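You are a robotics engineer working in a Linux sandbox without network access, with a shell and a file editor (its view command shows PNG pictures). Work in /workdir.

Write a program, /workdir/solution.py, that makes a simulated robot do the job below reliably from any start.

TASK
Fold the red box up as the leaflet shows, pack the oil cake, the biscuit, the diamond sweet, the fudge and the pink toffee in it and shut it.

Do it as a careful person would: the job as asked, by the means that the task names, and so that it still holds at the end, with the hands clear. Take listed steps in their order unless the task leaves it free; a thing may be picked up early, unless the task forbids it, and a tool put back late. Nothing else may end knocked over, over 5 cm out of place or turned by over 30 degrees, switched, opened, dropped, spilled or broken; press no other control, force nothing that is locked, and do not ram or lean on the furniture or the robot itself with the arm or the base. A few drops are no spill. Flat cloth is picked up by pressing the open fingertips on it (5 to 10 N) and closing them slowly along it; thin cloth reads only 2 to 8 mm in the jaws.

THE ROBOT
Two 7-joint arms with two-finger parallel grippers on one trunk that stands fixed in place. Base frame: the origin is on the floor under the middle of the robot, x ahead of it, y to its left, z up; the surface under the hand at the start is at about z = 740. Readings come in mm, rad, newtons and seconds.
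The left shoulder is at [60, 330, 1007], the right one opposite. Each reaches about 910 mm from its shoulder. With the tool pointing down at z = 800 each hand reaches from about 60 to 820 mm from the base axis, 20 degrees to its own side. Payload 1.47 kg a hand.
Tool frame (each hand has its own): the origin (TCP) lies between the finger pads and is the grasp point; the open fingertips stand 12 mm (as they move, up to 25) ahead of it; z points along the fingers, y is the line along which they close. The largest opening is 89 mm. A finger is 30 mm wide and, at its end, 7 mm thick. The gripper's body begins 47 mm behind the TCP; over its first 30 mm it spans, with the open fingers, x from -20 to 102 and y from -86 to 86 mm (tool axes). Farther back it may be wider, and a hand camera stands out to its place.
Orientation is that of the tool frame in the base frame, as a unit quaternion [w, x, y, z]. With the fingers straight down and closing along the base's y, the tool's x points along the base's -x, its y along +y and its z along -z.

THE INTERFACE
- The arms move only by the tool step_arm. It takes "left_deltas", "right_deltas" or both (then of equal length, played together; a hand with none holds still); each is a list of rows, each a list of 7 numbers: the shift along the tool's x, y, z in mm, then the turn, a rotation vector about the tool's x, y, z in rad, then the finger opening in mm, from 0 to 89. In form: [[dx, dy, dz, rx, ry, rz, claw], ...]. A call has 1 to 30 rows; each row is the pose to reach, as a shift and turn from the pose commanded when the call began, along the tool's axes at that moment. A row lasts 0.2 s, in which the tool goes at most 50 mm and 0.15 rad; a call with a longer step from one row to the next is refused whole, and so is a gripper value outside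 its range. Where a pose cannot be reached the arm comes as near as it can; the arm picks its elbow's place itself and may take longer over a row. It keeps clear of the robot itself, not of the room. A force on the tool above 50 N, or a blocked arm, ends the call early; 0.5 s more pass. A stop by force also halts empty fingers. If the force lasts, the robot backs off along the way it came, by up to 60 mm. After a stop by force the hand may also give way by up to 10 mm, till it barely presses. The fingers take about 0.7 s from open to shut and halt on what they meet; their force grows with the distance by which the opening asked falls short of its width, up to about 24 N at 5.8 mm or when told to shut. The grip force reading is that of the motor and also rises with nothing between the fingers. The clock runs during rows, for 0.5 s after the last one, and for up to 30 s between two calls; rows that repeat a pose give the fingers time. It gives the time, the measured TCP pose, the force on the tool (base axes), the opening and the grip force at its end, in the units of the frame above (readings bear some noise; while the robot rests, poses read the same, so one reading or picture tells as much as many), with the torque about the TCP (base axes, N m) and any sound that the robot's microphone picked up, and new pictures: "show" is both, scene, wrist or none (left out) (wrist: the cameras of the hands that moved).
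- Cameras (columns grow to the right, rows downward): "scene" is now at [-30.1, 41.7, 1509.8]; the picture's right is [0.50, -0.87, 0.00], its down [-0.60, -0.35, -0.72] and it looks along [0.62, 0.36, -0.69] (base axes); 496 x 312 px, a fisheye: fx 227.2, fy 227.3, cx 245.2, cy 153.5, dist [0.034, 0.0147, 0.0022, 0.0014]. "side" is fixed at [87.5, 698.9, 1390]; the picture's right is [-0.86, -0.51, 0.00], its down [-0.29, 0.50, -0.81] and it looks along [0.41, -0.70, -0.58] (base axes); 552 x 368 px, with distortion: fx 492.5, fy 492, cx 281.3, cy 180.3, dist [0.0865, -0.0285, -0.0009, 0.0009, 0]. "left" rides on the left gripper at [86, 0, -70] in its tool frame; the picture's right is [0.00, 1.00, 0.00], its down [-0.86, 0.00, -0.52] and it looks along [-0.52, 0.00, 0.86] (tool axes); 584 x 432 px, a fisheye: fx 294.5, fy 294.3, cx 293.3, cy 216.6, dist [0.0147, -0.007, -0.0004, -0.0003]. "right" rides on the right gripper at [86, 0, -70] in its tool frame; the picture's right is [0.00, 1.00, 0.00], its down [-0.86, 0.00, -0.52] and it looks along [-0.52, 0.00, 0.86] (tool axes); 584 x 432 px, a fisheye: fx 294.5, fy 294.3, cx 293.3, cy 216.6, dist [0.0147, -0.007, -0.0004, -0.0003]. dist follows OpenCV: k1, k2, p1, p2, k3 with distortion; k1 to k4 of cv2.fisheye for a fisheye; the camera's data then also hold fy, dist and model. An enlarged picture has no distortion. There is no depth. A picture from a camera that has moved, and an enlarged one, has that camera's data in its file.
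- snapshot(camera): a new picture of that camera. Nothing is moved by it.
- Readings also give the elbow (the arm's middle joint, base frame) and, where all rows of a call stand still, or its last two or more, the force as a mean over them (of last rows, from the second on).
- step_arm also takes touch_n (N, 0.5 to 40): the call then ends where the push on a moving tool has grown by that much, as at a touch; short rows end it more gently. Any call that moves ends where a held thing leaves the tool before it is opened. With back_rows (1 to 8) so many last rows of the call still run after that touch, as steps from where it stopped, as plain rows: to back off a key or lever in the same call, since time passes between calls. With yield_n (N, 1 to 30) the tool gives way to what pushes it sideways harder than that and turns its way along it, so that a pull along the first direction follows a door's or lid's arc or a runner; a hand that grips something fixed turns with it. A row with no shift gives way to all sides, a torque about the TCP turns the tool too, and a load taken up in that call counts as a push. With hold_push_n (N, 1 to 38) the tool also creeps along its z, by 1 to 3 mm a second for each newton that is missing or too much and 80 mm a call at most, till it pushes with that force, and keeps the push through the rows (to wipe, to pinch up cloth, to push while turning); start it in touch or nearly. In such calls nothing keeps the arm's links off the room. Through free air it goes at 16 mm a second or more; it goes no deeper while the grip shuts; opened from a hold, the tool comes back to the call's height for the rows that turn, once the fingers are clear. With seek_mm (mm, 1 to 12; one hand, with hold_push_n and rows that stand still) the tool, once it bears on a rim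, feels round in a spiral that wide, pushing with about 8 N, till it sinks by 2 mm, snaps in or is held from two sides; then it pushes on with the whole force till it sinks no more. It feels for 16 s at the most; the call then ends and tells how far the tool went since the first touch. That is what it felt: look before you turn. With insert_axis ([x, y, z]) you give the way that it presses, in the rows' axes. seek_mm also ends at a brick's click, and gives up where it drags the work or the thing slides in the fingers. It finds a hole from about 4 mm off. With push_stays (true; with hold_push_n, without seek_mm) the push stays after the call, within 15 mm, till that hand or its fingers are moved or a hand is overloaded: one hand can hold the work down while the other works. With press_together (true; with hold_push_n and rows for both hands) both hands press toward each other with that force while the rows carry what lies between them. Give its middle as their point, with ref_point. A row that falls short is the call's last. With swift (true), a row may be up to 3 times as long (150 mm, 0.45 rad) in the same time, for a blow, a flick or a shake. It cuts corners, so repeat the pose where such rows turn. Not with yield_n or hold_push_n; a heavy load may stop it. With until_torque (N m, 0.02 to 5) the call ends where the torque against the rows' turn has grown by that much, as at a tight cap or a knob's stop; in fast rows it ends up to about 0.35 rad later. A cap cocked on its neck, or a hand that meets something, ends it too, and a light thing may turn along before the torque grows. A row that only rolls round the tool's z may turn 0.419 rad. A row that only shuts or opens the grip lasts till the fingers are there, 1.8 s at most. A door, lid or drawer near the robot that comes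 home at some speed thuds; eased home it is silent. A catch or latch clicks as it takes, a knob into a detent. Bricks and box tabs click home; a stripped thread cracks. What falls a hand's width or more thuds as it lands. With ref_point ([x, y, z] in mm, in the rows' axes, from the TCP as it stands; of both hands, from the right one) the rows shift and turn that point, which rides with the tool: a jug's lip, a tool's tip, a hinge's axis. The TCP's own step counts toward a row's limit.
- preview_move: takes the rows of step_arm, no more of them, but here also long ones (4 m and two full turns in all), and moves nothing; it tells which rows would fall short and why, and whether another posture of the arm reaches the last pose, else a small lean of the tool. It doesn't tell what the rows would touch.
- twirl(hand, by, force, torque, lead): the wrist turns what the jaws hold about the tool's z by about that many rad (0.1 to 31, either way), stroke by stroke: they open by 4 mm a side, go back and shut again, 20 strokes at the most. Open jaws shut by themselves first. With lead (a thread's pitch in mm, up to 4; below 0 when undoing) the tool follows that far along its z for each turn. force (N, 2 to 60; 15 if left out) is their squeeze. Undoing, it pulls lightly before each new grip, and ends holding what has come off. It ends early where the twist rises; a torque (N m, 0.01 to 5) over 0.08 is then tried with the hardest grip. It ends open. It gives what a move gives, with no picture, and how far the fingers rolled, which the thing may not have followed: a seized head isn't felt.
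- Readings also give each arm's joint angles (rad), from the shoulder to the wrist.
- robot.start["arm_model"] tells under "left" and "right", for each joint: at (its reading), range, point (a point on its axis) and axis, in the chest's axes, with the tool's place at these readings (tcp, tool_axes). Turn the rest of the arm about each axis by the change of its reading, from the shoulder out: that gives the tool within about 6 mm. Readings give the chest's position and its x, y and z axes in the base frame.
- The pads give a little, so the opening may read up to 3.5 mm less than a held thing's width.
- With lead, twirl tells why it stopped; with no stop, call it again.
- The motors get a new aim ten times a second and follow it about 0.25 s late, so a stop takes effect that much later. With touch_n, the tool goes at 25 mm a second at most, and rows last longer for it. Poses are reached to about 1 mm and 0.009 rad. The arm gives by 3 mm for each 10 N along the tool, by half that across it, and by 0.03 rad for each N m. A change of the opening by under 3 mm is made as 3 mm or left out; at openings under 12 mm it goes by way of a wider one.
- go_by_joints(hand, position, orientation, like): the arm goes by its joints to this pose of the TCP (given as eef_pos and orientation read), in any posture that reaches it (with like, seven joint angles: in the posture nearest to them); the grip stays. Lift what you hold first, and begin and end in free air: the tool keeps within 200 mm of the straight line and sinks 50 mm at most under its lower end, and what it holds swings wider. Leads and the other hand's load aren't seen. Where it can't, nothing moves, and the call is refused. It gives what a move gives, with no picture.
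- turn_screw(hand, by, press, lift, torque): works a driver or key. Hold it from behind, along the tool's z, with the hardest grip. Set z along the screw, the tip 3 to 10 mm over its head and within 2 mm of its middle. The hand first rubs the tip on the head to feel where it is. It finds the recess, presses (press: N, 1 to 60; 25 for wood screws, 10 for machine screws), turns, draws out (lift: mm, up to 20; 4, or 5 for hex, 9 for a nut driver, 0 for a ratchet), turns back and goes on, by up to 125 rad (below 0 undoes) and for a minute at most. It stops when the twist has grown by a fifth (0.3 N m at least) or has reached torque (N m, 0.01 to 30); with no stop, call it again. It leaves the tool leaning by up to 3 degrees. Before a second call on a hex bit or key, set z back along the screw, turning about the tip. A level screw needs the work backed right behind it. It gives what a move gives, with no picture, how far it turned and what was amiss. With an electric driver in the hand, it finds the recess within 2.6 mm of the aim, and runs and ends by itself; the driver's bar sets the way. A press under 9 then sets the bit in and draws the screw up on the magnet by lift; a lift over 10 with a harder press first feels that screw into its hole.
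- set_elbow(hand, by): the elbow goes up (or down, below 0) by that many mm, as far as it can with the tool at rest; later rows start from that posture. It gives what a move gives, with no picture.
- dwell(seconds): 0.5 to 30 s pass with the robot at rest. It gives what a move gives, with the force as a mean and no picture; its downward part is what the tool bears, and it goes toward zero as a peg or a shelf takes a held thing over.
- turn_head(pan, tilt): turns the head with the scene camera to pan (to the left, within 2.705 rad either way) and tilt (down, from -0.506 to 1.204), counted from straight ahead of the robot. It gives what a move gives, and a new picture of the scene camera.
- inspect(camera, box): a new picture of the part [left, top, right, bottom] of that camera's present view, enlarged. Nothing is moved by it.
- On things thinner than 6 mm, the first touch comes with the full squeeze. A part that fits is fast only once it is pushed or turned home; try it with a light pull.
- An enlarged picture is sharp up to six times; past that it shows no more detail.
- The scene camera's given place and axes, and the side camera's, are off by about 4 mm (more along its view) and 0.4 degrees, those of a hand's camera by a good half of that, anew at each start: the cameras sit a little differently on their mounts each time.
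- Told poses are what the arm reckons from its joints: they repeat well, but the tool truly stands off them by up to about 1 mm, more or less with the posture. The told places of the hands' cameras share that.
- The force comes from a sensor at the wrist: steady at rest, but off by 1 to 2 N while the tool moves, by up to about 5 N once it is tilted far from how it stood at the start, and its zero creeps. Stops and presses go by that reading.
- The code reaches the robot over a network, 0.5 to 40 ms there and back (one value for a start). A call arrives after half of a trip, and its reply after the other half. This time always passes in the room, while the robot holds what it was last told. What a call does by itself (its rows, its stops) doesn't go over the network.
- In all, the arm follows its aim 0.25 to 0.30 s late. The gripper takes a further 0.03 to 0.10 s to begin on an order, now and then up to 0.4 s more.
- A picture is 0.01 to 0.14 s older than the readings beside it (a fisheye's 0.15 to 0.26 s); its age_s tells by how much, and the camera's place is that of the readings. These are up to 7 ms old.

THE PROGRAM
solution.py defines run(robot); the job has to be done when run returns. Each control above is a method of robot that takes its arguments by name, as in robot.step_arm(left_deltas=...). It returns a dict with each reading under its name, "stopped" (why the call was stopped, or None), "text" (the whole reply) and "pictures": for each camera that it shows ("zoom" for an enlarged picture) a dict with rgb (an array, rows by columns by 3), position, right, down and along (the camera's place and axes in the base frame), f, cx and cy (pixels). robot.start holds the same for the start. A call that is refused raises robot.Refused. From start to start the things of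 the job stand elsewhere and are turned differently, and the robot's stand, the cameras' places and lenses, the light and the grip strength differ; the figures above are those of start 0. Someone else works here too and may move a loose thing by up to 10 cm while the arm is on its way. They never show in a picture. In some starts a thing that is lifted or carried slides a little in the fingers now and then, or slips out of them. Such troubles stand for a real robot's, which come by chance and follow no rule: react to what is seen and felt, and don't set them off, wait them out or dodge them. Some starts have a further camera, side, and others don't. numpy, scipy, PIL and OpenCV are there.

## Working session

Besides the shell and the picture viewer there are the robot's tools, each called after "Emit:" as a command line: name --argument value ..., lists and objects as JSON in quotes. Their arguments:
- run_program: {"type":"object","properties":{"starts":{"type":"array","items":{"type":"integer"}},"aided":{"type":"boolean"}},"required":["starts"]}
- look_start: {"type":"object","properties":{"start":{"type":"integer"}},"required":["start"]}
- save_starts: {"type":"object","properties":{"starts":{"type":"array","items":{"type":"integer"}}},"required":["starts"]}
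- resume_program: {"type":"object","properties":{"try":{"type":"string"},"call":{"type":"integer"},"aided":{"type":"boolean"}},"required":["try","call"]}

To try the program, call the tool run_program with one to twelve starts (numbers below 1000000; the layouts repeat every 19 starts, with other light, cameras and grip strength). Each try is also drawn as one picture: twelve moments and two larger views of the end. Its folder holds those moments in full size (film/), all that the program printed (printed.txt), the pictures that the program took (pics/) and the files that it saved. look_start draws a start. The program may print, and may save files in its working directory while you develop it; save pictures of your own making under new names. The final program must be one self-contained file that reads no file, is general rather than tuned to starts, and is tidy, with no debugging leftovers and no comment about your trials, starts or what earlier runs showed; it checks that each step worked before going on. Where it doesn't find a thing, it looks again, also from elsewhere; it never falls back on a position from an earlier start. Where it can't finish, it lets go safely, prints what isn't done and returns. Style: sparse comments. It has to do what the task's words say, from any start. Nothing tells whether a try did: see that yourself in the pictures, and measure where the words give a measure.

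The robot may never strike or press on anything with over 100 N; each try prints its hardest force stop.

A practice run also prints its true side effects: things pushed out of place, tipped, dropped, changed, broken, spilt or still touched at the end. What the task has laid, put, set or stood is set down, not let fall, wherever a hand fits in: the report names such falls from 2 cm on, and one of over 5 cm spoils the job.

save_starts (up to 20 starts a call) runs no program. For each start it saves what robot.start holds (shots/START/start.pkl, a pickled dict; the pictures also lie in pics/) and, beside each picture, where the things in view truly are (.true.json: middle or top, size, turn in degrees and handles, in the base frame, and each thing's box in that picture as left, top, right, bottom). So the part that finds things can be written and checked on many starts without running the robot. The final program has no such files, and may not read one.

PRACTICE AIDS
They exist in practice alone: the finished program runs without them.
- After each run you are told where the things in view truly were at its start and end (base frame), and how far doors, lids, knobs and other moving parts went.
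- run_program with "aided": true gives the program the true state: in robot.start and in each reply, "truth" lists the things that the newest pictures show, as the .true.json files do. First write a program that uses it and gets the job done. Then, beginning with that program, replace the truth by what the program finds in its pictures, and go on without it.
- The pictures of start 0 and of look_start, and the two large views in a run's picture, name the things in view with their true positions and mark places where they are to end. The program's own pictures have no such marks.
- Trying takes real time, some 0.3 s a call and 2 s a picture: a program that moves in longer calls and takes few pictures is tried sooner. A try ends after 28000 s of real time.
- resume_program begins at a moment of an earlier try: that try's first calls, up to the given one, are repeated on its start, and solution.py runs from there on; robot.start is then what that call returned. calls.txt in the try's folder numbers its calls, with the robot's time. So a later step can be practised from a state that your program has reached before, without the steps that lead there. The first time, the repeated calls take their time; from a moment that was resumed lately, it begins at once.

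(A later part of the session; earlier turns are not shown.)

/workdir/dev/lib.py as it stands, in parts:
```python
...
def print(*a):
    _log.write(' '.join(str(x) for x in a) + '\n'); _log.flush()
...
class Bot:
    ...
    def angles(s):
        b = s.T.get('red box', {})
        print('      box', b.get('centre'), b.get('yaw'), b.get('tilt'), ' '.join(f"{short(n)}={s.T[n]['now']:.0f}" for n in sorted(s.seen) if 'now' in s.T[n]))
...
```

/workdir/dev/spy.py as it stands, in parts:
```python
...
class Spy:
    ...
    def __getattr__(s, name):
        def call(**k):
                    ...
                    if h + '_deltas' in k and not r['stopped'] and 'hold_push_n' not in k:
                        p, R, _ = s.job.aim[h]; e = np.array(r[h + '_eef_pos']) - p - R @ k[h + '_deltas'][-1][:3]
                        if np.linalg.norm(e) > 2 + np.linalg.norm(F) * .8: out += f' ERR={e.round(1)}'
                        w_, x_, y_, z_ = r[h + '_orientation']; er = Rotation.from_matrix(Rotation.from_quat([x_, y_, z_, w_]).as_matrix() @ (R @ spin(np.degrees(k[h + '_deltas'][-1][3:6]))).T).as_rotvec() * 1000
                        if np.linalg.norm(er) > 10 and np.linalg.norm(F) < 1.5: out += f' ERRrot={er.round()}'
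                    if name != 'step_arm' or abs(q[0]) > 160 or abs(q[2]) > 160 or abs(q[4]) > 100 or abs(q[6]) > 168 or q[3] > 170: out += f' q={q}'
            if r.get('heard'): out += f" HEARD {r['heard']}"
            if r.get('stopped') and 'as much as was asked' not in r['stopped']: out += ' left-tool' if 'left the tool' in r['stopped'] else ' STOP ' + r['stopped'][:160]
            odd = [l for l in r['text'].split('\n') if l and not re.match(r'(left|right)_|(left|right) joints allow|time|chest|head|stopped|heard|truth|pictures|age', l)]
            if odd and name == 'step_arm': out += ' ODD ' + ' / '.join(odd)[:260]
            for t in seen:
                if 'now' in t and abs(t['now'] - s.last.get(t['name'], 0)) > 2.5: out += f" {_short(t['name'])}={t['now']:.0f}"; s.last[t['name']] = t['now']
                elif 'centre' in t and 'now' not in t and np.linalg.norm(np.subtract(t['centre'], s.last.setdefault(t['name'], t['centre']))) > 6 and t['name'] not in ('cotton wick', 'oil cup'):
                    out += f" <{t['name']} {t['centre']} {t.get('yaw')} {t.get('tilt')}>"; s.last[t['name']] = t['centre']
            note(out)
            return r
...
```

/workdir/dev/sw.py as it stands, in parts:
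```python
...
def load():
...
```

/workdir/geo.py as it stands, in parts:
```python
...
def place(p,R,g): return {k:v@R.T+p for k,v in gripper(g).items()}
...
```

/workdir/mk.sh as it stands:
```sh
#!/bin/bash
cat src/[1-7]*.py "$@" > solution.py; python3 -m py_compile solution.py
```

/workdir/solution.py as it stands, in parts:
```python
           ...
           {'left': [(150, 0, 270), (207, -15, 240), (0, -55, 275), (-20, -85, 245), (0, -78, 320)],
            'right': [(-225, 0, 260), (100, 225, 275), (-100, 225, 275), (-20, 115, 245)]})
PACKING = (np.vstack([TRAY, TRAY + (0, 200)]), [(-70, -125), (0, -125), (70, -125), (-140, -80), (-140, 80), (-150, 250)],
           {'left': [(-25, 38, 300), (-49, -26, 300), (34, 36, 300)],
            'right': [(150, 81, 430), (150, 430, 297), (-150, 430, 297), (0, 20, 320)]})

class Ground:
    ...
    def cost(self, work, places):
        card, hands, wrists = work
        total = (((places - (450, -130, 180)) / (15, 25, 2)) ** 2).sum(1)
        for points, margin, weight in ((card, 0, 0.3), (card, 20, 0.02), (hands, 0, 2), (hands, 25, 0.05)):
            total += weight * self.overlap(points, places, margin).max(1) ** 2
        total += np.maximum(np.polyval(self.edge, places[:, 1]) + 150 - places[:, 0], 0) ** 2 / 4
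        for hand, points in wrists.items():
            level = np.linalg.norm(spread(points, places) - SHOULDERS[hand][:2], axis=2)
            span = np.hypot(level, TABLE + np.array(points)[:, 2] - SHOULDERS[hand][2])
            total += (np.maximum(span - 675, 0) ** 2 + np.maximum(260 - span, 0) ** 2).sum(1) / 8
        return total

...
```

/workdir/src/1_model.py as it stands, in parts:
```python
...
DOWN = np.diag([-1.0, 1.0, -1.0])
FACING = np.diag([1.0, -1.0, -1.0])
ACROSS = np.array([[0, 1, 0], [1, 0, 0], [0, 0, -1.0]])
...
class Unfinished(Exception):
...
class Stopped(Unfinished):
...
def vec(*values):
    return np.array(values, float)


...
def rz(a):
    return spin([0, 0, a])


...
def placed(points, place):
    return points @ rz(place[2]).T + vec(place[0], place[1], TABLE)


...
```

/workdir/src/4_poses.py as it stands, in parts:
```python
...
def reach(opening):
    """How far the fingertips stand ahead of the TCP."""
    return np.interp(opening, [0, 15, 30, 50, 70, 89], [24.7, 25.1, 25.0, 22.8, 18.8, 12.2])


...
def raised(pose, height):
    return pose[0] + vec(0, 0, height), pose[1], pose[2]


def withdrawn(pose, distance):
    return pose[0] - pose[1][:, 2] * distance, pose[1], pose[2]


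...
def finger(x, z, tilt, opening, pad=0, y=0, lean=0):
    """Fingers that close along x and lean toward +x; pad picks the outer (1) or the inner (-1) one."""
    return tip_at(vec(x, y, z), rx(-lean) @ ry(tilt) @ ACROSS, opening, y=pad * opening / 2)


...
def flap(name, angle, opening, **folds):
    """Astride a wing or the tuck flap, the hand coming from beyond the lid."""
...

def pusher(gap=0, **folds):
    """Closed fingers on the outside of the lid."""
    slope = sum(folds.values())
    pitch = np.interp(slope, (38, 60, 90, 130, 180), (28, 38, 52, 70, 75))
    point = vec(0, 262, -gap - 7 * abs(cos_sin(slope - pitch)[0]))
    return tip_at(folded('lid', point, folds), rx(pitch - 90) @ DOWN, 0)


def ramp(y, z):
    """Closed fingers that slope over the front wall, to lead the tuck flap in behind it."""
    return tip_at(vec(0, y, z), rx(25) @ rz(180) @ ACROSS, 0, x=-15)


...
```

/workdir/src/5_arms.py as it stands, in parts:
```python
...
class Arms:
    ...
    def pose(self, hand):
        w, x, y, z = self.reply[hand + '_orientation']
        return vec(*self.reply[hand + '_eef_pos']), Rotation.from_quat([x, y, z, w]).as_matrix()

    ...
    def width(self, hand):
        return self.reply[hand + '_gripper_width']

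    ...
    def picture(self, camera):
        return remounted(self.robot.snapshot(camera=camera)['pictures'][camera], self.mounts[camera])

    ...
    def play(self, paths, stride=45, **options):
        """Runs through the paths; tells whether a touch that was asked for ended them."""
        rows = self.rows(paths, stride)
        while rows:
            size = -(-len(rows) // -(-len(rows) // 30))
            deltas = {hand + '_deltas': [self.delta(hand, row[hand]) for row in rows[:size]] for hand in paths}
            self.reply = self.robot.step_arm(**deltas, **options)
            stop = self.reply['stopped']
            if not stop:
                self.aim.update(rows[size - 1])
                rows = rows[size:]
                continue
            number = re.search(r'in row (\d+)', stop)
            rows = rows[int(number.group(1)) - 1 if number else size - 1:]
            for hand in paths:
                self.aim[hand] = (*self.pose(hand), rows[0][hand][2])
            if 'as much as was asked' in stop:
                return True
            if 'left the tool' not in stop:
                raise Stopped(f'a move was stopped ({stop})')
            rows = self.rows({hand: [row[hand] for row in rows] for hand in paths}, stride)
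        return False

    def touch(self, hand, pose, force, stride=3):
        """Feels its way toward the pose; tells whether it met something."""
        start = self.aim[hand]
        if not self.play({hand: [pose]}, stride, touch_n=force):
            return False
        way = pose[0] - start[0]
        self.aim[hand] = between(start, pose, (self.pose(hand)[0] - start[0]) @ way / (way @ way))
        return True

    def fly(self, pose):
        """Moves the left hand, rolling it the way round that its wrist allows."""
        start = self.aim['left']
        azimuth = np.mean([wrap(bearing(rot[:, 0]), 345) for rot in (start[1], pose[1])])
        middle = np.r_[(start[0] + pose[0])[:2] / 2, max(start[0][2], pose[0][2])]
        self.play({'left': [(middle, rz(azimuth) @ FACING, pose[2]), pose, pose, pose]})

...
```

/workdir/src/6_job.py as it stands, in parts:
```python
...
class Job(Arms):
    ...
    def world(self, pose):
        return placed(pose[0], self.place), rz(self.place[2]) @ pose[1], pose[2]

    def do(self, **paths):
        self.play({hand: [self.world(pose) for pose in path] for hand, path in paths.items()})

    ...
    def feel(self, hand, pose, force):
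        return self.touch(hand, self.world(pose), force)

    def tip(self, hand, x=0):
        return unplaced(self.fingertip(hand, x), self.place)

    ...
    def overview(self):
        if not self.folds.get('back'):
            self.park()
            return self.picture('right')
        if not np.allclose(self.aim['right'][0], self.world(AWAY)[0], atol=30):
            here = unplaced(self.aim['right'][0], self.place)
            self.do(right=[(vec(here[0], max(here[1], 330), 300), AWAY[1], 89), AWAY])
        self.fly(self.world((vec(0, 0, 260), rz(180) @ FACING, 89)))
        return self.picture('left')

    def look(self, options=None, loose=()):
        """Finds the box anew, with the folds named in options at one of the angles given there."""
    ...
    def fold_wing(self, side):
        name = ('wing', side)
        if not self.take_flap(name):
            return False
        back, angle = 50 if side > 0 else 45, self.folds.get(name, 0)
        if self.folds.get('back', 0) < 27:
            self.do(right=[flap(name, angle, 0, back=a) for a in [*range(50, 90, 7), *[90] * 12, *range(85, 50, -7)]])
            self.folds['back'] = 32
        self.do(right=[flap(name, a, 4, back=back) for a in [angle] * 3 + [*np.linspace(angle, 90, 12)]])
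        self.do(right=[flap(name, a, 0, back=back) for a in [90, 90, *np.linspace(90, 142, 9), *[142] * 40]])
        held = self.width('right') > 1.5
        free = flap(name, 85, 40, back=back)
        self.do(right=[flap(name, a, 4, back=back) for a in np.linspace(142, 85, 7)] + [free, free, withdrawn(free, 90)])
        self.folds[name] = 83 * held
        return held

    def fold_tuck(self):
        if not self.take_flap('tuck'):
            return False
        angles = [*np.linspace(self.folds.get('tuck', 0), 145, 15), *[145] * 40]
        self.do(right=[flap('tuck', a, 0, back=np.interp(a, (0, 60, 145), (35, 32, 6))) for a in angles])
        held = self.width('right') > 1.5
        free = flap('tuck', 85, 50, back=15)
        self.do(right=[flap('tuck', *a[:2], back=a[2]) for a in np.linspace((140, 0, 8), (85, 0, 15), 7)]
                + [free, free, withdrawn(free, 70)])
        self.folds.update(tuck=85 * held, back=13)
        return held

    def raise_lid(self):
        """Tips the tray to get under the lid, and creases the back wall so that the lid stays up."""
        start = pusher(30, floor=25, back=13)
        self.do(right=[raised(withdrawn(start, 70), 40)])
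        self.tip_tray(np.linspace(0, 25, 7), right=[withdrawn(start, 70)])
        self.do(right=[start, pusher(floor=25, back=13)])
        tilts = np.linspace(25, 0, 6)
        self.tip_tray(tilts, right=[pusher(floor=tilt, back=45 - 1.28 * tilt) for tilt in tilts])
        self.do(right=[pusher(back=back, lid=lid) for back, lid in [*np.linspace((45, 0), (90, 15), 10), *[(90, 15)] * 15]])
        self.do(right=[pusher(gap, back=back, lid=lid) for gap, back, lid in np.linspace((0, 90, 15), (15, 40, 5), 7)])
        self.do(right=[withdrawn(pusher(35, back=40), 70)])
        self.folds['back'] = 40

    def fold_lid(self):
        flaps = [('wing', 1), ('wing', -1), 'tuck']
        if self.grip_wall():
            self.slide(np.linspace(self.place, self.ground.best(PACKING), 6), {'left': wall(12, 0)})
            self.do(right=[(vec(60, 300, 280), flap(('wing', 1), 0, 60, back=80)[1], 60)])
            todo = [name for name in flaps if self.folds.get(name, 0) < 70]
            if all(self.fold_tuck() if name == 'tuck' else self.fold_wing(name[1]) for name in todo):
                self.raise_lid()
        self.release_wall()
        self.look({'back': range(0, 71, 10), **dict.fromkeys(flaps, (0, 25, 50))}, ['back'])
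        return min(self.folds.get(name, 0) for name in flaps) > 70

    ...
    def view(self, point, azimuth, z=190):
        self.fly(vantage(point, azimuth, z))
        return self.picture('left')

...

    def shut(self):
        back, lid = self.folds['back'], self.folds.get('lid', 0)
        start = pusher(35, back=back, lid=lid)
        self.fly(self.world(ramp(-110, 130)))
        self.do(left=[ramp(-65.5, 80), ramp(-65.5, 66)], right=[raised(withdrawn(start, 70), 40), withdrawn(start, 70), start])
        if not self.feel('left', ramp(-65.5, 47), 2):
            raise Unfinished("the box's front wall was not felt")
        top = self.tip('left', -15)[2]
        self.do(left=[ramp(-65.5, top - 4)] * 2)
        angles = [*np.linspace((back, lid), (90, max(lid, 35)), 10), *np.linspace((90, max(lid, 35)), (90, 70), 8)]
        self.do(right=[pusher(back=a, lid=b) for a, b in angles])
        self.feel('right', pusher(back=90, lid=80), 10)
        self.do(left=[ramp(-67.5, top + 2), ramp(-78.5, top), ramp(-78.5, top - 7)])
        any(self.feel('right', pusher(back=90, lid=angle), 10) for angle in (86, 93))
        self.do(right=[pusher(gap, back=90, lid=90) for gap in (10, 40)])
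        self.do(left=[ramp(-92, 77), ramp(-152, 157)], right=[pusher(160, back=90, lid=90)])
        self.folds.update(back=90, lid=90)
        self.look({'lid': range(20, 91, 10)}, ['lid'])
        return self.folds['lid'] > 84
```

```bash
cd /workdir && python3 - <<'EOF'
import sys; sys.path.insert(0, 'dev'); from sub import *
sub('3', "'right': [(-225, 0, 260), (100, 225, 275), (-100, 225, 275), (-20, 115, 245)]})", "'right': [(-233, 15, 276), (134, 223, 275), (-20, 115, 245)]})")
sub('3', "{'left': [(-25, 38, 300), (-49, -26, 300), (34, 36, 300)],\n            'right': [(150, 81, 430), (150, 430, 297), (-150, 430, 297), (0, 20, 320)]})",
    "{'left': [(-41, 19, 337), (6, 27, 337)],\n            'right': [(168, 277, 376), (108, 195, 310), (-167, 500, 377), (0, 20, 320)]})")
sub('3', "(np.maximum(span - 675, 0) ** 2 + np.maximum(260 - span, 0) ** 2).sum(1) / 8", "(np.maximum(span - 675, 0) ** 2 / 8 + np.maximum(255 - span, 0) ** 2 / 4).sum(1)")
sub('4', "def pusher(gap=0", '''def wing_path(side):
    """Sweeps a standing wing inward and holds it nearly flat on the lid, which the table bears."""
    way = [(108, 110), (108, 60), (108, 40), (94, 40), (80, 40), (70, 38), (62, 35), (52, 29), (44, 22), *[(43, 18)] * 45,
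           (52, 32), (70, 48), (90, 70), (90, 110)]
    return [finger(side * x, z, 0, 0, y=195) for x, z in way]


def pusher(gap=0''')
cut('5', "            stop = self.reply['stopped']\n", "    def touch(self", '''            stop = self.reply['stopped'] or ''
            short = re.search(r'out of reach.*?row (\\d+).*?short by ([\\d.]+) mm', self.reply['text'])
            if not stop and not short:
                self.aim.update(rows[size - 1])
                rows = rows[size:]
                continue
            number = re.search(r'in row (\\d+)', stop) or short
            rows = rows[int(number.group(1)) - 1 if number else size - 1:]
            for hand in paths:
                self.aim[hand] = (*self.pose(hand), rows[0][hand][2])
            if 'as much as was asked' in stop:
                return True
            if stop and 'left the tool' not in stop or short and float(short.group(2)) > 20:
                raise Stopped(f"a move was stopped ({stop or 'out of reach'})")
            rows = rows[bool(short):] and self.rows({hand: [row[hand] for row in rows[bool(short):]] for hand in paths}, stride)
        return False

''')
sub('6', "self.fly(self.world((vec(0, 0, 260), rz(180) @ FACING, 89)))\n        return self.picture('left')", "return self.view(placed(vec(66, 40, 0), self.place), self.place[2] + 180, 260)")
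cut('6', "        self.do(right=[flap(name, a, 0, back=back) for a in [90, 90", "    def fold_tuck", '''        self.do(right=[flap(name, a, 0, back=back) for a in [90, 90, *np.linspace(90, 132, 8), *[132] * 8]])
        held = self.width('right') > 1.5
        free = flap(name, 75, 40, back=back)
        self.do(right=[flap(name, a, 4, back=back) for a in np.linspace(132, 75, 7)] + [free, free, withdrawn(free, 90)])
        self.folds[name] = 72 * held
        return held

''')
sub('6', "    def raise_lid(self):", '''    def crease_wings(self):
        """The wings only slip in past the side walls if they lean a little inward."""
        self.do(right=[(vec(0, 260, 200), ACROSS, 0)] + wing_path(1) + wing_path(-1) + [(vec(0, 330, 200), DOWN, 0)])
        self.folds.update({('wing', 1): 92, ('wing', -1): 92})

    def raise_lid(self):''')
sub('6', "start = pusher(30, floor=25, back=13)", "start = pusher(30, floor=25, back=8)")
sub('6', "self.do(right=[start, pusher(floor=25, back=13)])", "self.do(right=[start, pusher(15, floor=25, back=13), pusher(floor=25, back=13)])")
sub('6', "            todo = [name for name in flaps if self.folds.get(name, 0) < 70]", "            todo = [name for name in flaps if self.folds.get(name, 0) < 60]")
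sub('6', "                self.raise_lid()\n", "                self.crease_wings()\n                self.raise_lid()\n")
sub('6', "for name in flaps) > 70", "for name in flaps) > 80")
sub('6', "self.do(right=[pusher(back=a, lid=b) for a, b in angles])", "self.do(right=[pusher(back=a, lid=b) for a, b in angles[:9]])\n        if self.feel('right', pusher(back=90, lid=50), 12) or self.feel('right', pusher(back=90, lid=70), 12):\n            raise Unfinished('blocked')")
sub('/workdir/dev/spy.py', "r'(left|right)_|", "r'stops so far|(left|right)_|")
EOF
grep -n "def rows" -A14 src/5_arms.py; sed -n '/def fold_tuck/,/def crease_wings/p' src/6_job.py
```

```text
35:    def rows(self, paths, stride):
36-        rows, last = [], self.aim
37-        for i in range(max(map(len, paths.values()))):
38-            goal = {hand: path[min(i, len(path) - 1)] for hand, path in paths.items()}
39-            count = 1 + int(max(max(np.linalg.norm(pose[0] - last[hand][0]) / stride,
40-                                    Rotation.from_matrix(last[hand][1].T @ pose[1]).magnitude() / 0.14)
41-                                for hand, pose in goal.items()))
42-            rows += [{hand: between(last[hand], goal[hand], (k + 1) / count) for hand in goal} for k in range(count)]
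43-            last = goal
44-        return rows
45-
46-    def delta(self, hand, pose):
47-        position, rot, _ = self.aim[hand]
48-        return np.r_[rot.T @ (pose[0] - position), Rotation.from_matrix(rot.T @ pose[1]).as_rotvec(), pose[2]].tolist()
49-
    def fold_tuck(self):
        if not self.take_flap('tuck'):
            return False
        angles = [*np.linspace(self.folds.get('tuck', 0), 145, 15), *[145] * 40]
        self.do(right=[flap('tuck', a, 0, back=np.interp(a, (0, 60, 145), (35, 32, 6))) for a in angles])
        held = self.width('right') > 1.5
        free = flap('tuck', 85, 50, back=15)
        self.do(right=[flap('tuck', *a[:2], back=a[2]) for a in np.linspace((140, 0, 8), (85, 0, 15), 7)]
                + [free, free, withdrawn(free, 70)])
        self.folds.update(tuck=85 * held, back=13)
        return held

    def crease_wings(self):
```

```bash
cd /workdir && python3 - <<'EOF'
import sys; sys.path.insert(0, 'dev'); from sub import *
sub('5', "rows = rows[bool(short):] and self.rows(", "rows = self.rows(")
sub('6', '''            todo = [name for name in flaps if self.folds.get(name, 0) < 60]
            if all(self.fold_tuck() if name == 'tuck' else self.fold_wing(name[1]) for name in todo):
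''', '''            if all(self.folds.get(('wing', side), 0) > 60 or self.fold_wing(side) for side in (1, -1)) and self.fold_tuck():
''')
cut('6', "    def shut(self):", None, '''    def push_lid(self, *corners):
        """Pushes the lid through these angles of the back wall and the lid; tells whether it went freely."""
        angles = [angle for a, b in zip(corners, corners[1:]) for angle in np.linspace(a, b, 8)]
        return not self.play({'right': [self.world(pusher(back=back, lid=lid)) for back, lid in angles]}, 5, touch_n=10)

    def shut(self):
        back, lid = self.folds['back'], self.folds.get('lid', 0)
        start = pusher(35, back=back, lid=lid)
        self.fly(self.world(ramp(-110, 130)))
        self.do(left=[ramp(-65.5, 80), ramp(-65.5, 66)], right=[raised(withdrawn(start, 70), 40), withdrawn(start, 70), start])
        if self.feel('left', ramp(-65.5, 47), 2):
            top = self.tip('left', -15)[2]
            self.do(left=[ramp(-65.5, top - 4)] * 2, right=[pusher(back=back, lid=lid)])
            if self.push_lid((back, lid), (90, max(lid, 35)), (90, 70)):
                self.push_lid((90, 70), (90, 80))
                self.do(left=[ramp(-67.5, top + 2), ramp(-78.5, top), ramp(-78.5, top - 7)])
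                self.push_lid((90, 80), (90, 93))
                self.folds.update(back=90, lid=90)
        self.play({'right': [withdrawn(self.aim['right'], distance) for distance in (10, 40, 160)]}, 15)
        self.do(left=[ramp(-92, 77), ramp(-152, 157)])
        self.look({'back': range(30, 91, 10), 'lid': range(0, 91, 10)}, ['lid'])
        return self.folds['lid'] > 84


''')
EOF
./mk.sh dev/spy.py; python3 dev/mock.py 0 | tail -4
```

```text
   == let_go () -> None [ 414.9 -125.2  183.4]   
real 5
Gave up: could not pack the oil cake. Not done: pack the oil cake, pack the biscuit, pack the diamond sweet, pack the fudge, pack the pink toffee, shut the box
0 558 {}
```

Emit:
run_program --starts '[0,7]' --aided true

```text
start 0: the program ran to its end; ended at 759 s after 343 calls; force stops 0; side effects: none; picture: runs/058_start0/film.png
truly, at the start (base frame, mm): red box middle [463.0, -102.0, 741.0], turned 172.0 degrees; oil cake middle [423.0, 190.0, 762.0], turned -88.0 degrees; red box inside top [462.0, -103.0, 743.0], turned 172.0 degrees; biscuit middle [462.0, 263.0, 756.0], turned -88.0 degrees; diamond sweet middle [505.0, 193.0, 756.0], turned -80.0 degrees; fudge middle [544.0, 266.0, 758.0], turned -4.0 degrees; pink toffee middle [587.0, 196.0, 757.0], turned -95.0 degrees; cotton wick middle [495.0, 402.0, 757.0], turned 90.0 degrees; oil cup middle [496.0, 474.0, 751.0], turned 90.0 degrees; cotton wick middle [445.0, 402.0, 757.0], turned 90.0 degrees; cotton wick middle [545.0, 402.0, 757.0], turned 90.0 degrees; cotton wick middle [395.0, 402.0, 757.0], turned 90.0 degrees; oil cup middle [392.0, 474.0, 751.0], turned 90.0 degrees; oil cup middle [444.0, 550.0, 751.0], turned 90.0 degrees; cotton wick middle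 [345.0, 402.0, 757.0], turned 90.0 degrees; oil cup middle [548.0, 550.0, 751.0], turned 90.0 degrees
truly, at the end (base frame, mm): red box middle [443.0, -141.0, 741.0], turned 180.0 degrees; oil cake middle [483.0, -159.0, 757.0], turned 11.0 degrees; red box inside top [443.0, -143.0, 743.0], turned 180.0 degrees; biscuit middle [463.0, -106.0, 751.0], turned 79.0 degrees; diamond sweet middle [437.0, -165.0, 751.0], turned 56.0 degrees; fudge middle [404.0, -110.0, 753.0], turned -2.0 degrees; pink toffee middle [398.0, -167.0, 752.0], turned 0.0 degrees; red box lid flap middle [442.0, -323.0, 917.0], turned to 86.2 degrees (shut 90.0, open 0.0); red box right lid wing middle [361.0, -285.0, 852.0], turned to 76.1 degrees (shut 90.0, open 0.0); red box lid middle [442.0, -300.0, 840.0], turned to 17.6 degrees (shut 90.0, open 0.0); red box left lid wing middle [520.0, -286.0, 853.0], turned to 87.7 degrees (shut 90.0, open 0.0); red box right side middle [361.0, -141.0, 767.0], turned to 89.2 degrees (shut 90.0, open 0.0); red box right back ear middle [389.0, -221.0, 767.0], turned to 85.4 degrees (shut 90.0, open 0.0); red box wall top middle [444.0, -62.0, 792.0], turned to 89.3 degrees (shut 90.0, open 0.0); red box right front ear middle [391.0, -62.0, 767.0], turned to 89.6 degrees (shut 90.0, open 0.0); red box back wall middle [442.0, -242.0, 758.0], turned to 41.1 degrees (shut 90.0, open 0.0)
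truly, parts that move: red box right front ear turns from 90 (shut) to 0 (open) degrees: -0 at the start, -46.5 to 148.2 on the way, 89.6 at the end; red box right side turns from 90 (shut) to 0 (open) degrees: -0 at the start, -0 to 151.3 on the way, 89.2 at the end; red box front wall turns from 90 (shut) to 0 (open) degrees: -0 at the start, -0 to 90.6 on the way, 89.4 at the end; red box lid flap turns from 90 (shut) to 0 (open) degrees: 0 at the start, -0.1 to 144.6 on the way, 86.2 at the end; red box right back ear turns from 90 (shut) to 0 (open) degrees: 0 at the start, -46.5 to 150.2 on the way, 85.4 at the end; red box back wall turns from 90 (shut) to 0 (open) degrees: -0 at the start, -0 to 41.1 on the way, 41.1 at the end; red box right lid wing turns from 90 (shut) to 0 (open) degrees: 0 at the start, -0.4 to 132 on the way, 76.1 at the end; red box left side turns from 90 (shut) to 0 (open) degrees: -0 at the start, -0 to 147 on the way, 89.2 at the end
Gave up: could not shut the lid. Not done: shut the box

start 7: the program ran to its end; ended at 797 s after 363 calls; force stops 0; side effects: none; picture: runs/058_start7/film.png
truly, at the start (base frame, mm): red box middle [514.0, -292.0, 741.0], turned 173.0 degrees; oil cake middle [599.0, 124.0, 762.0], turned 109.0 degrees; red box inside top [514.0, -294.0, 743.0], turned 173.0 degrees; biscuit middle [584.0, 43.0, 756.0], turned 109.0 degrees; diamond sweet middle [521.0, 97.0, 756.0], turned 117.0 degrees; fudge middle [506.0, 16.0, 758.0], turned -167.0 degrees; pink toffee middle [444.0, 70.0, 757.0], turned 102.0 degrees; red box left side middle [620.0, -305.0, 741.0], turned to -0.0 degrees (shut 90.0, open 0.0); red box front wall middle [526.0, -186.0, 741.0], turned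 to -0.0 degrees (shut 90.0, open 0.0); red box left front ear middle [632.0, -198.0, 741.0], turned to -0.0 degrees (shut 90.0, open 0.0); red box wall top middle [529.0, -158.0, 741.0], turned to -0.0 degrees (shut 90.0, open 0.0); red box inner wall middle [533.0, -130.0, 741.0], turned to 0.0 degrees (shut 90.0, open 0.0); red box back wall middle [502.0, -399.0, 741.0], turned to -0.0 degrees (shut 90.0, open 0.0); red box right side middle [408.0, -280.0, 741.0], turned to -0.0 degrees (shut 90.0, open 0.0); red box left back ear middle [608.0, -410.0, 741.0], turned to 0.0 degrees (shut 90.0, open 0.0); red box right front ear middle [420.0, -174.0, 741.0], turned to -0.0 degrees (shut 90.0, open 0.0)
truly, at the end (base frame, mm): red box middle [444.0, -178.0, 741.0], turned 180.0 degrees; oil cake middle [481.0, -193.0, 757.0], turned -150.0 degrees; red box inside top [444.0, -179.0, 743.0], turned 180.0 degrees; biscuit middle [465.0, -139.0, 751.0], turned -82.0 degrees; diamond sweet middle [440.0, -200.0, 751.0], turned -123.0 degrees; fudge middle [404.0, -145.0, 753.0], turned -2.0 degrees; pink toffee middle [397.0, -204.0, 752.0], turned -180.0 degrees; red box lid flap middle [443.0, -359.0, 917.0], turned to 86.3 degrees (shut 90.0, open 0.0); red box right lid wing middle [358.0, -323.0, 852.0], turned to 65.8 degrees (shut 90.0, open 0.0); red box lid middle [443.0, -337.0, 840.0], turned to 17.9 degrees (shut 90.0, open 0.0); red box left lid wing middle [520.0, -322.0, 853.0], turned to 89.7 degrees (shut 90.0, open 0.0); red box right side middle [362.0, -177.0, 767.0], turned to 89.0 degrees (shut 90.0, open 0.0); red box wall top middle [444.0, -99.0, 792.0], turned to 86.8 degrees (shut 90.0, open 0.0); red box right back ear middle [389.0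, -258.0, 767.0], turned to 85.2 degrees (shut 90.0, open 0.0); red box right front ear middle [391.0, -99.0, 767.0], turned to 89.6 degrees (shut 90.0, open 0.0); red box back wall middle [443.0, -278.0, 758.0], turned to 41.0 degrees (shut 90.0, open 0.0)
truly, parts that move: red box left side turns from 90 (shut) to 0 (open) degrees: -0 at the start, -0 to 147.5 on the way, 89.1 at the end; red box front wall turns from 90 (shut) to 0 (open) degrees: -0 at the start, -0 to 90.6 on the way, 89.4 at the end; red box left front ear turns from 90 (shut) to 0 (open) degrees: -0 at the start, -30.7 to 149.5 on the way, 89.6 at the end; red box wall top turns from 90 (shut) to 0 (open) degrees: -0 at the start, -0 to 89.7 on the way, 86.8 at the end; red box inner wall turns from 90 (shut) to 0 (open) degrees: 0 at the start, 0 to 109.2 on the way, 92.3 at the end; red box back wall turns from 90 (shut) to 0 (open) degrees: -0 at the start, -0 to 41 on the way, 41 at the end; red box right side turns from 90 (shut) to 0 (open) degrees: -0 at the start, -0 to 157.3 on the way, 89 at the end; red box left back ear turns from 90 (shut) to 0 (open) degrees: 0 at the start, -30.7 to 152.6 on the way, 85.2 at the end
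Gave up: could not shut the lid. Not done: shut the box
```

```bash
cd /workdir && for s in 0 7; do W=180 ./L 058_start$s . | sed -n '/fold_tuck ()/,/fold_lid ()/p' | grep -v ==; W=150 ./L 058_start$s . | sed -n "/pack ('pink/,/shut ()/p" ; done; python3 - <<'EOF'
import pickle
for s in (0,7):
    D = pickle.load(open(f'/workdir/runs/058_start{s}/data.pkl','rb'))
    e = [e for e in D if e['folds'].get('back')][0]
    print(e['n'], {k[8:]: v['now'] for k, v in e['all'].items() if 'now' in v})
EOF
```

```text
[197] 427.1 crease_wings<fold_lid  |r F=[3.7 1.3 1.5] w=0.0 <red box [450.0, -141.0, 742.0] -174.0 0> RLW=131
[198] 433.6 crease_wings<fold_lid  |r F=[3.4 1.2 1.5] w=0.0
[199] 440.1 crease_wings<fold_lid  |r F=[-1.5  0.4  3.4] w=0.0 <red box [435.0, -144.0, 742.0] 178.0 0> LLW=146
[200] 446.7 crease_wings<fold_lid  |r F=[-1.5  0.2  3. ] w=0.0
[201] 453.1 crease_wings<fold_lid  |r F=[ 0.2 -0.5 -0.2] w=0.0
[202] 455.2 raise_lid<g  |r F=[0.9 0.8 1.4] w=0.0
[203] 457.2 tip_tray<raise_lid  |l F=[ 0.9  0.1 -0.2] w=9.6 |r F=[0.6 0.9 1.4] w=0.0 <red box [438.0, -136.0, 776.0] 180.0 24>
[204] 458.5 raise_lid<g  |r F=[0.5 1.  1.1] w=0.0 LLW=88
[205] 460.3 tip_tray<raise_lid  |l F=[ 0.6 -0.7  0.8] w=9.6 |r F=[0.5 1.3 1.4] w=0.0 <red box [439.0, -144.0, 742.0] -180.0 0> L=5
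[206] 465.8 raise_lid<g  |r F=[0.9 0.8 1.1] w=0.0 L=13
[207] 467.8 raise_lid<g  |r F=[0.6 0.9 1.6] w=0.0 L=0
[208] 468.7 raise_lid<g  |r F=[1.  0.7 0.9] w=0.0
[209] 470.4 release_wall<fold_lid  |l F=[ 1.  -1.  -0.2] w=30.3
[210] 473.0 overview<look  |r F=[ 0.4 -0.9  0.3] w=88.8 LBE=85
[211] 475.1 fly<view  |l F=[ 0.6 -0.3 -0.2] w=88.8 RLW=77 BW=39
[212]  picture<view snapshot
   == pack ('pink toffee',) -> None [ 437.3 -142.5  180.2]   
[306] 658.5 fly<shut  |l F=[-0.1  0.1 -0.2] w=0.0
[307] 661.3 shut<g  |l F=[ 0.2 -0.  -0.2] w=0.0 |r F=[0.5 1.4 1. ] w=0.0
[308] 662.8 touch<shut  |l F=[0.1 0.4 0.1] w=0.0
[309] 663.7 shut<g  |l F=[ 3.2 -1.1  7.7] w=0.0 |r F=[0.4 1.3 0.8] w=0.0
[310] 669.1 push_lid<shut  |r F=[0.7 1.3 0.8] w=0.0 L=5
[311] 674.5 push_lid<shut  |r F=[0.4 1.3 0.4] w=0.0 L=31
[312] 677.0 push_lid<shut  |r F=[-0.1  2.5  3. ] w=0.0 L=41
[313] 680.0 shut<g  |r F=[0.4 0.2 0.1] w=0.0
[314] 681.3 shut<g  |l F=[ 0.4  1.2 -0.1] w=0.0
[315] 683.6 overview<look  |r F=[-0.1 -0.5  0.2] w=88.8
[316] 687.2 fly<view  |l F=[ 0.5  0.5 -0.1] w=88.8 ERR=[0.4 0.7 2.7] L=15
[317]  picture<view snapshot
   == look  -> None [ 437.6 -141.8  180.2] err=[ 2.4 -1.2  0.2] {'back': 50, 'lid': -2} [0.82]
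   == shut () -> False [ 437.6 -141.8  180.2]   
[199] 431.7 crease_wings<fold_lid  |r F=[3.8 1.6 0.6] w=0.0 <red box [452.0, -177.0, 742.0] -174.0 0> RLW=123
[200] 438.2 crease_wings<fold_lid  |r F=[3.6 1.4 0.6] w=0.0
[201] 444.8 crease_wings<fold_lid  |r F=[-2.2 -0.6  2.4] w=0.0 <red box [436.0, -181.0, 742.0] 178.0 0> LLW=150
[202] 451.4 crease_wings<fold_lid  |r F=[-1.9 -0.7  2.4] w=0.0
[203] 457.8 crease_wings<fold_lid  |r F=[-0.   0.2 -0.1] w=0.0
[204] 459.9 raise_lid<g  |r F=[ 0.6 -0.1  0.1] w=0.0
[205] 461.9 tip_tray<raise_lid  |l F=[-0.2  0.7  0.2] w=9.2 |r F=[ 0.6  0.  -0.2] w=0.0 <red box [440.0, -173.0, 777.0] -180.0 25>
[206] 463.3 raise_lid<g  |r F=[ 0.7  0.1 -0.2] w=0.0 LLW=90
[207] 465.0 tip_tray<raise_lid  |l F=[ 0.3 -0.2  0.3] w=9.2 |r F=[0.7 0.6 0. ] w=0.0 <red box [440.0, -180.0, 743.0] -180.0 0> L=4
[208] 470.6 raise_lid<g  |r F=[ 0.5  0.5 -0.1] w=0.0 L=13 RLW=71
[209] 472.6 raise_lid<g  |r F=[0.4 0.  0.2] w=0.0 L=0
[210] 473.6 raise_lid<g  |r F=[ 0.8 -0.5 -0.3] w=0.0
[211] 475.5 release_wall<fold_lid  |l F=[ 0.  -0.1  0.1] w=30.4
[212] 478.8 overview<look  |r F=[0.3 0.  0.1] w=88.7
[213] 481.0 fly<view  |l F=[ 0.2  0.4 -0. ] w=88.7 BW=39
[214]  picture<view snapshot
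   == pack ('pink toffee',) -> None [ 439.6 -176.5  180.5]   
[326] 694.7 fly<shut  |l F=[-0.5  0.1 -0.2] w=0.0
[327] 698.3 shut<g  |l F=[-0.2  0.2 -0.1] w=0.0 |r F=[ 0.9  0.1 -0.1] w=0.0
[328] 699.9 touch<shut  |l F=[-0.3 -0.1  0.1] w=0.0
[329] 700.8 shut<g  |l F=[ 0.5 -0.5  6.4] w=0.0 |r F=[ 0.4  0.1 -0.1] w=0.0
[330] 706.2 push_lid<shut  |r F=[0.4 0.2 0.1] w=0.0 L=5
[331] 711.5 push_lid<shut  |r F=[0.1 1.1 0.2] w=0.0 L=32
[332] 714.1 push_lid<shut  |r F=[0.4 2.1 1.8] w=0.0 L=41
[333] 717.8 shut<g  |r F=[ 0.3 -0.1  0. ] w=0.0 ERR=[-1.9  1.1 -0.7]
[334] 719.3 shut<g  |l F=[-0.2 -0.2 -0.6] w=0.0 ERR=[-0.7  1.   2.5]
[335] 721.7 overview<look  |r F=[0.5 0.2 0.1] w=88.7 ERRrot=[-6. -8. -1.]
[336] 725.2 fly<view  |l F=[-0.2  0.5 -0.4] w=88.7 ERR=[1.1 0.5 3.4] L=15
[337]  picture<view snapshot
   == look  -> None [ 440.  -177.4  180.4] err=[ 1.  -2.6  0.4] {'back': 50, 'lid': -1} [0.81]
   == shut () -> False [ 440.  -177.4  180.4]   
212 {'right front ear': 89.6, 'right side': 89.3, 'front wall': 89.4, 'lid flap': 85.7, 'right back ear': 85.3, 'back wall': 39.0, 'right lid wing': 77.2, 'left side': 89.3, 'left back ear': 85.2, 'left front ear': 89.6, 'wall top': 89.8, 'left lid wing': 87.7, 'lid': 0.0, 'inner wall': 89.4}
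214 {'left side': 89.2, 'front wall': 89.4, 'left front ear': 89.6, 'wall top': 87.0, 'inner wall': 92.1, 'back wall': 38.6, 'right side': 89.3, 'left back ear': 85.0, 'right front ear': 89.6, 'right lid wing': 71.3, 'right back ear': 85.3, 'lid': -0.0, 'lid flap': 85.8, 'left lid wing': 89.8}
```

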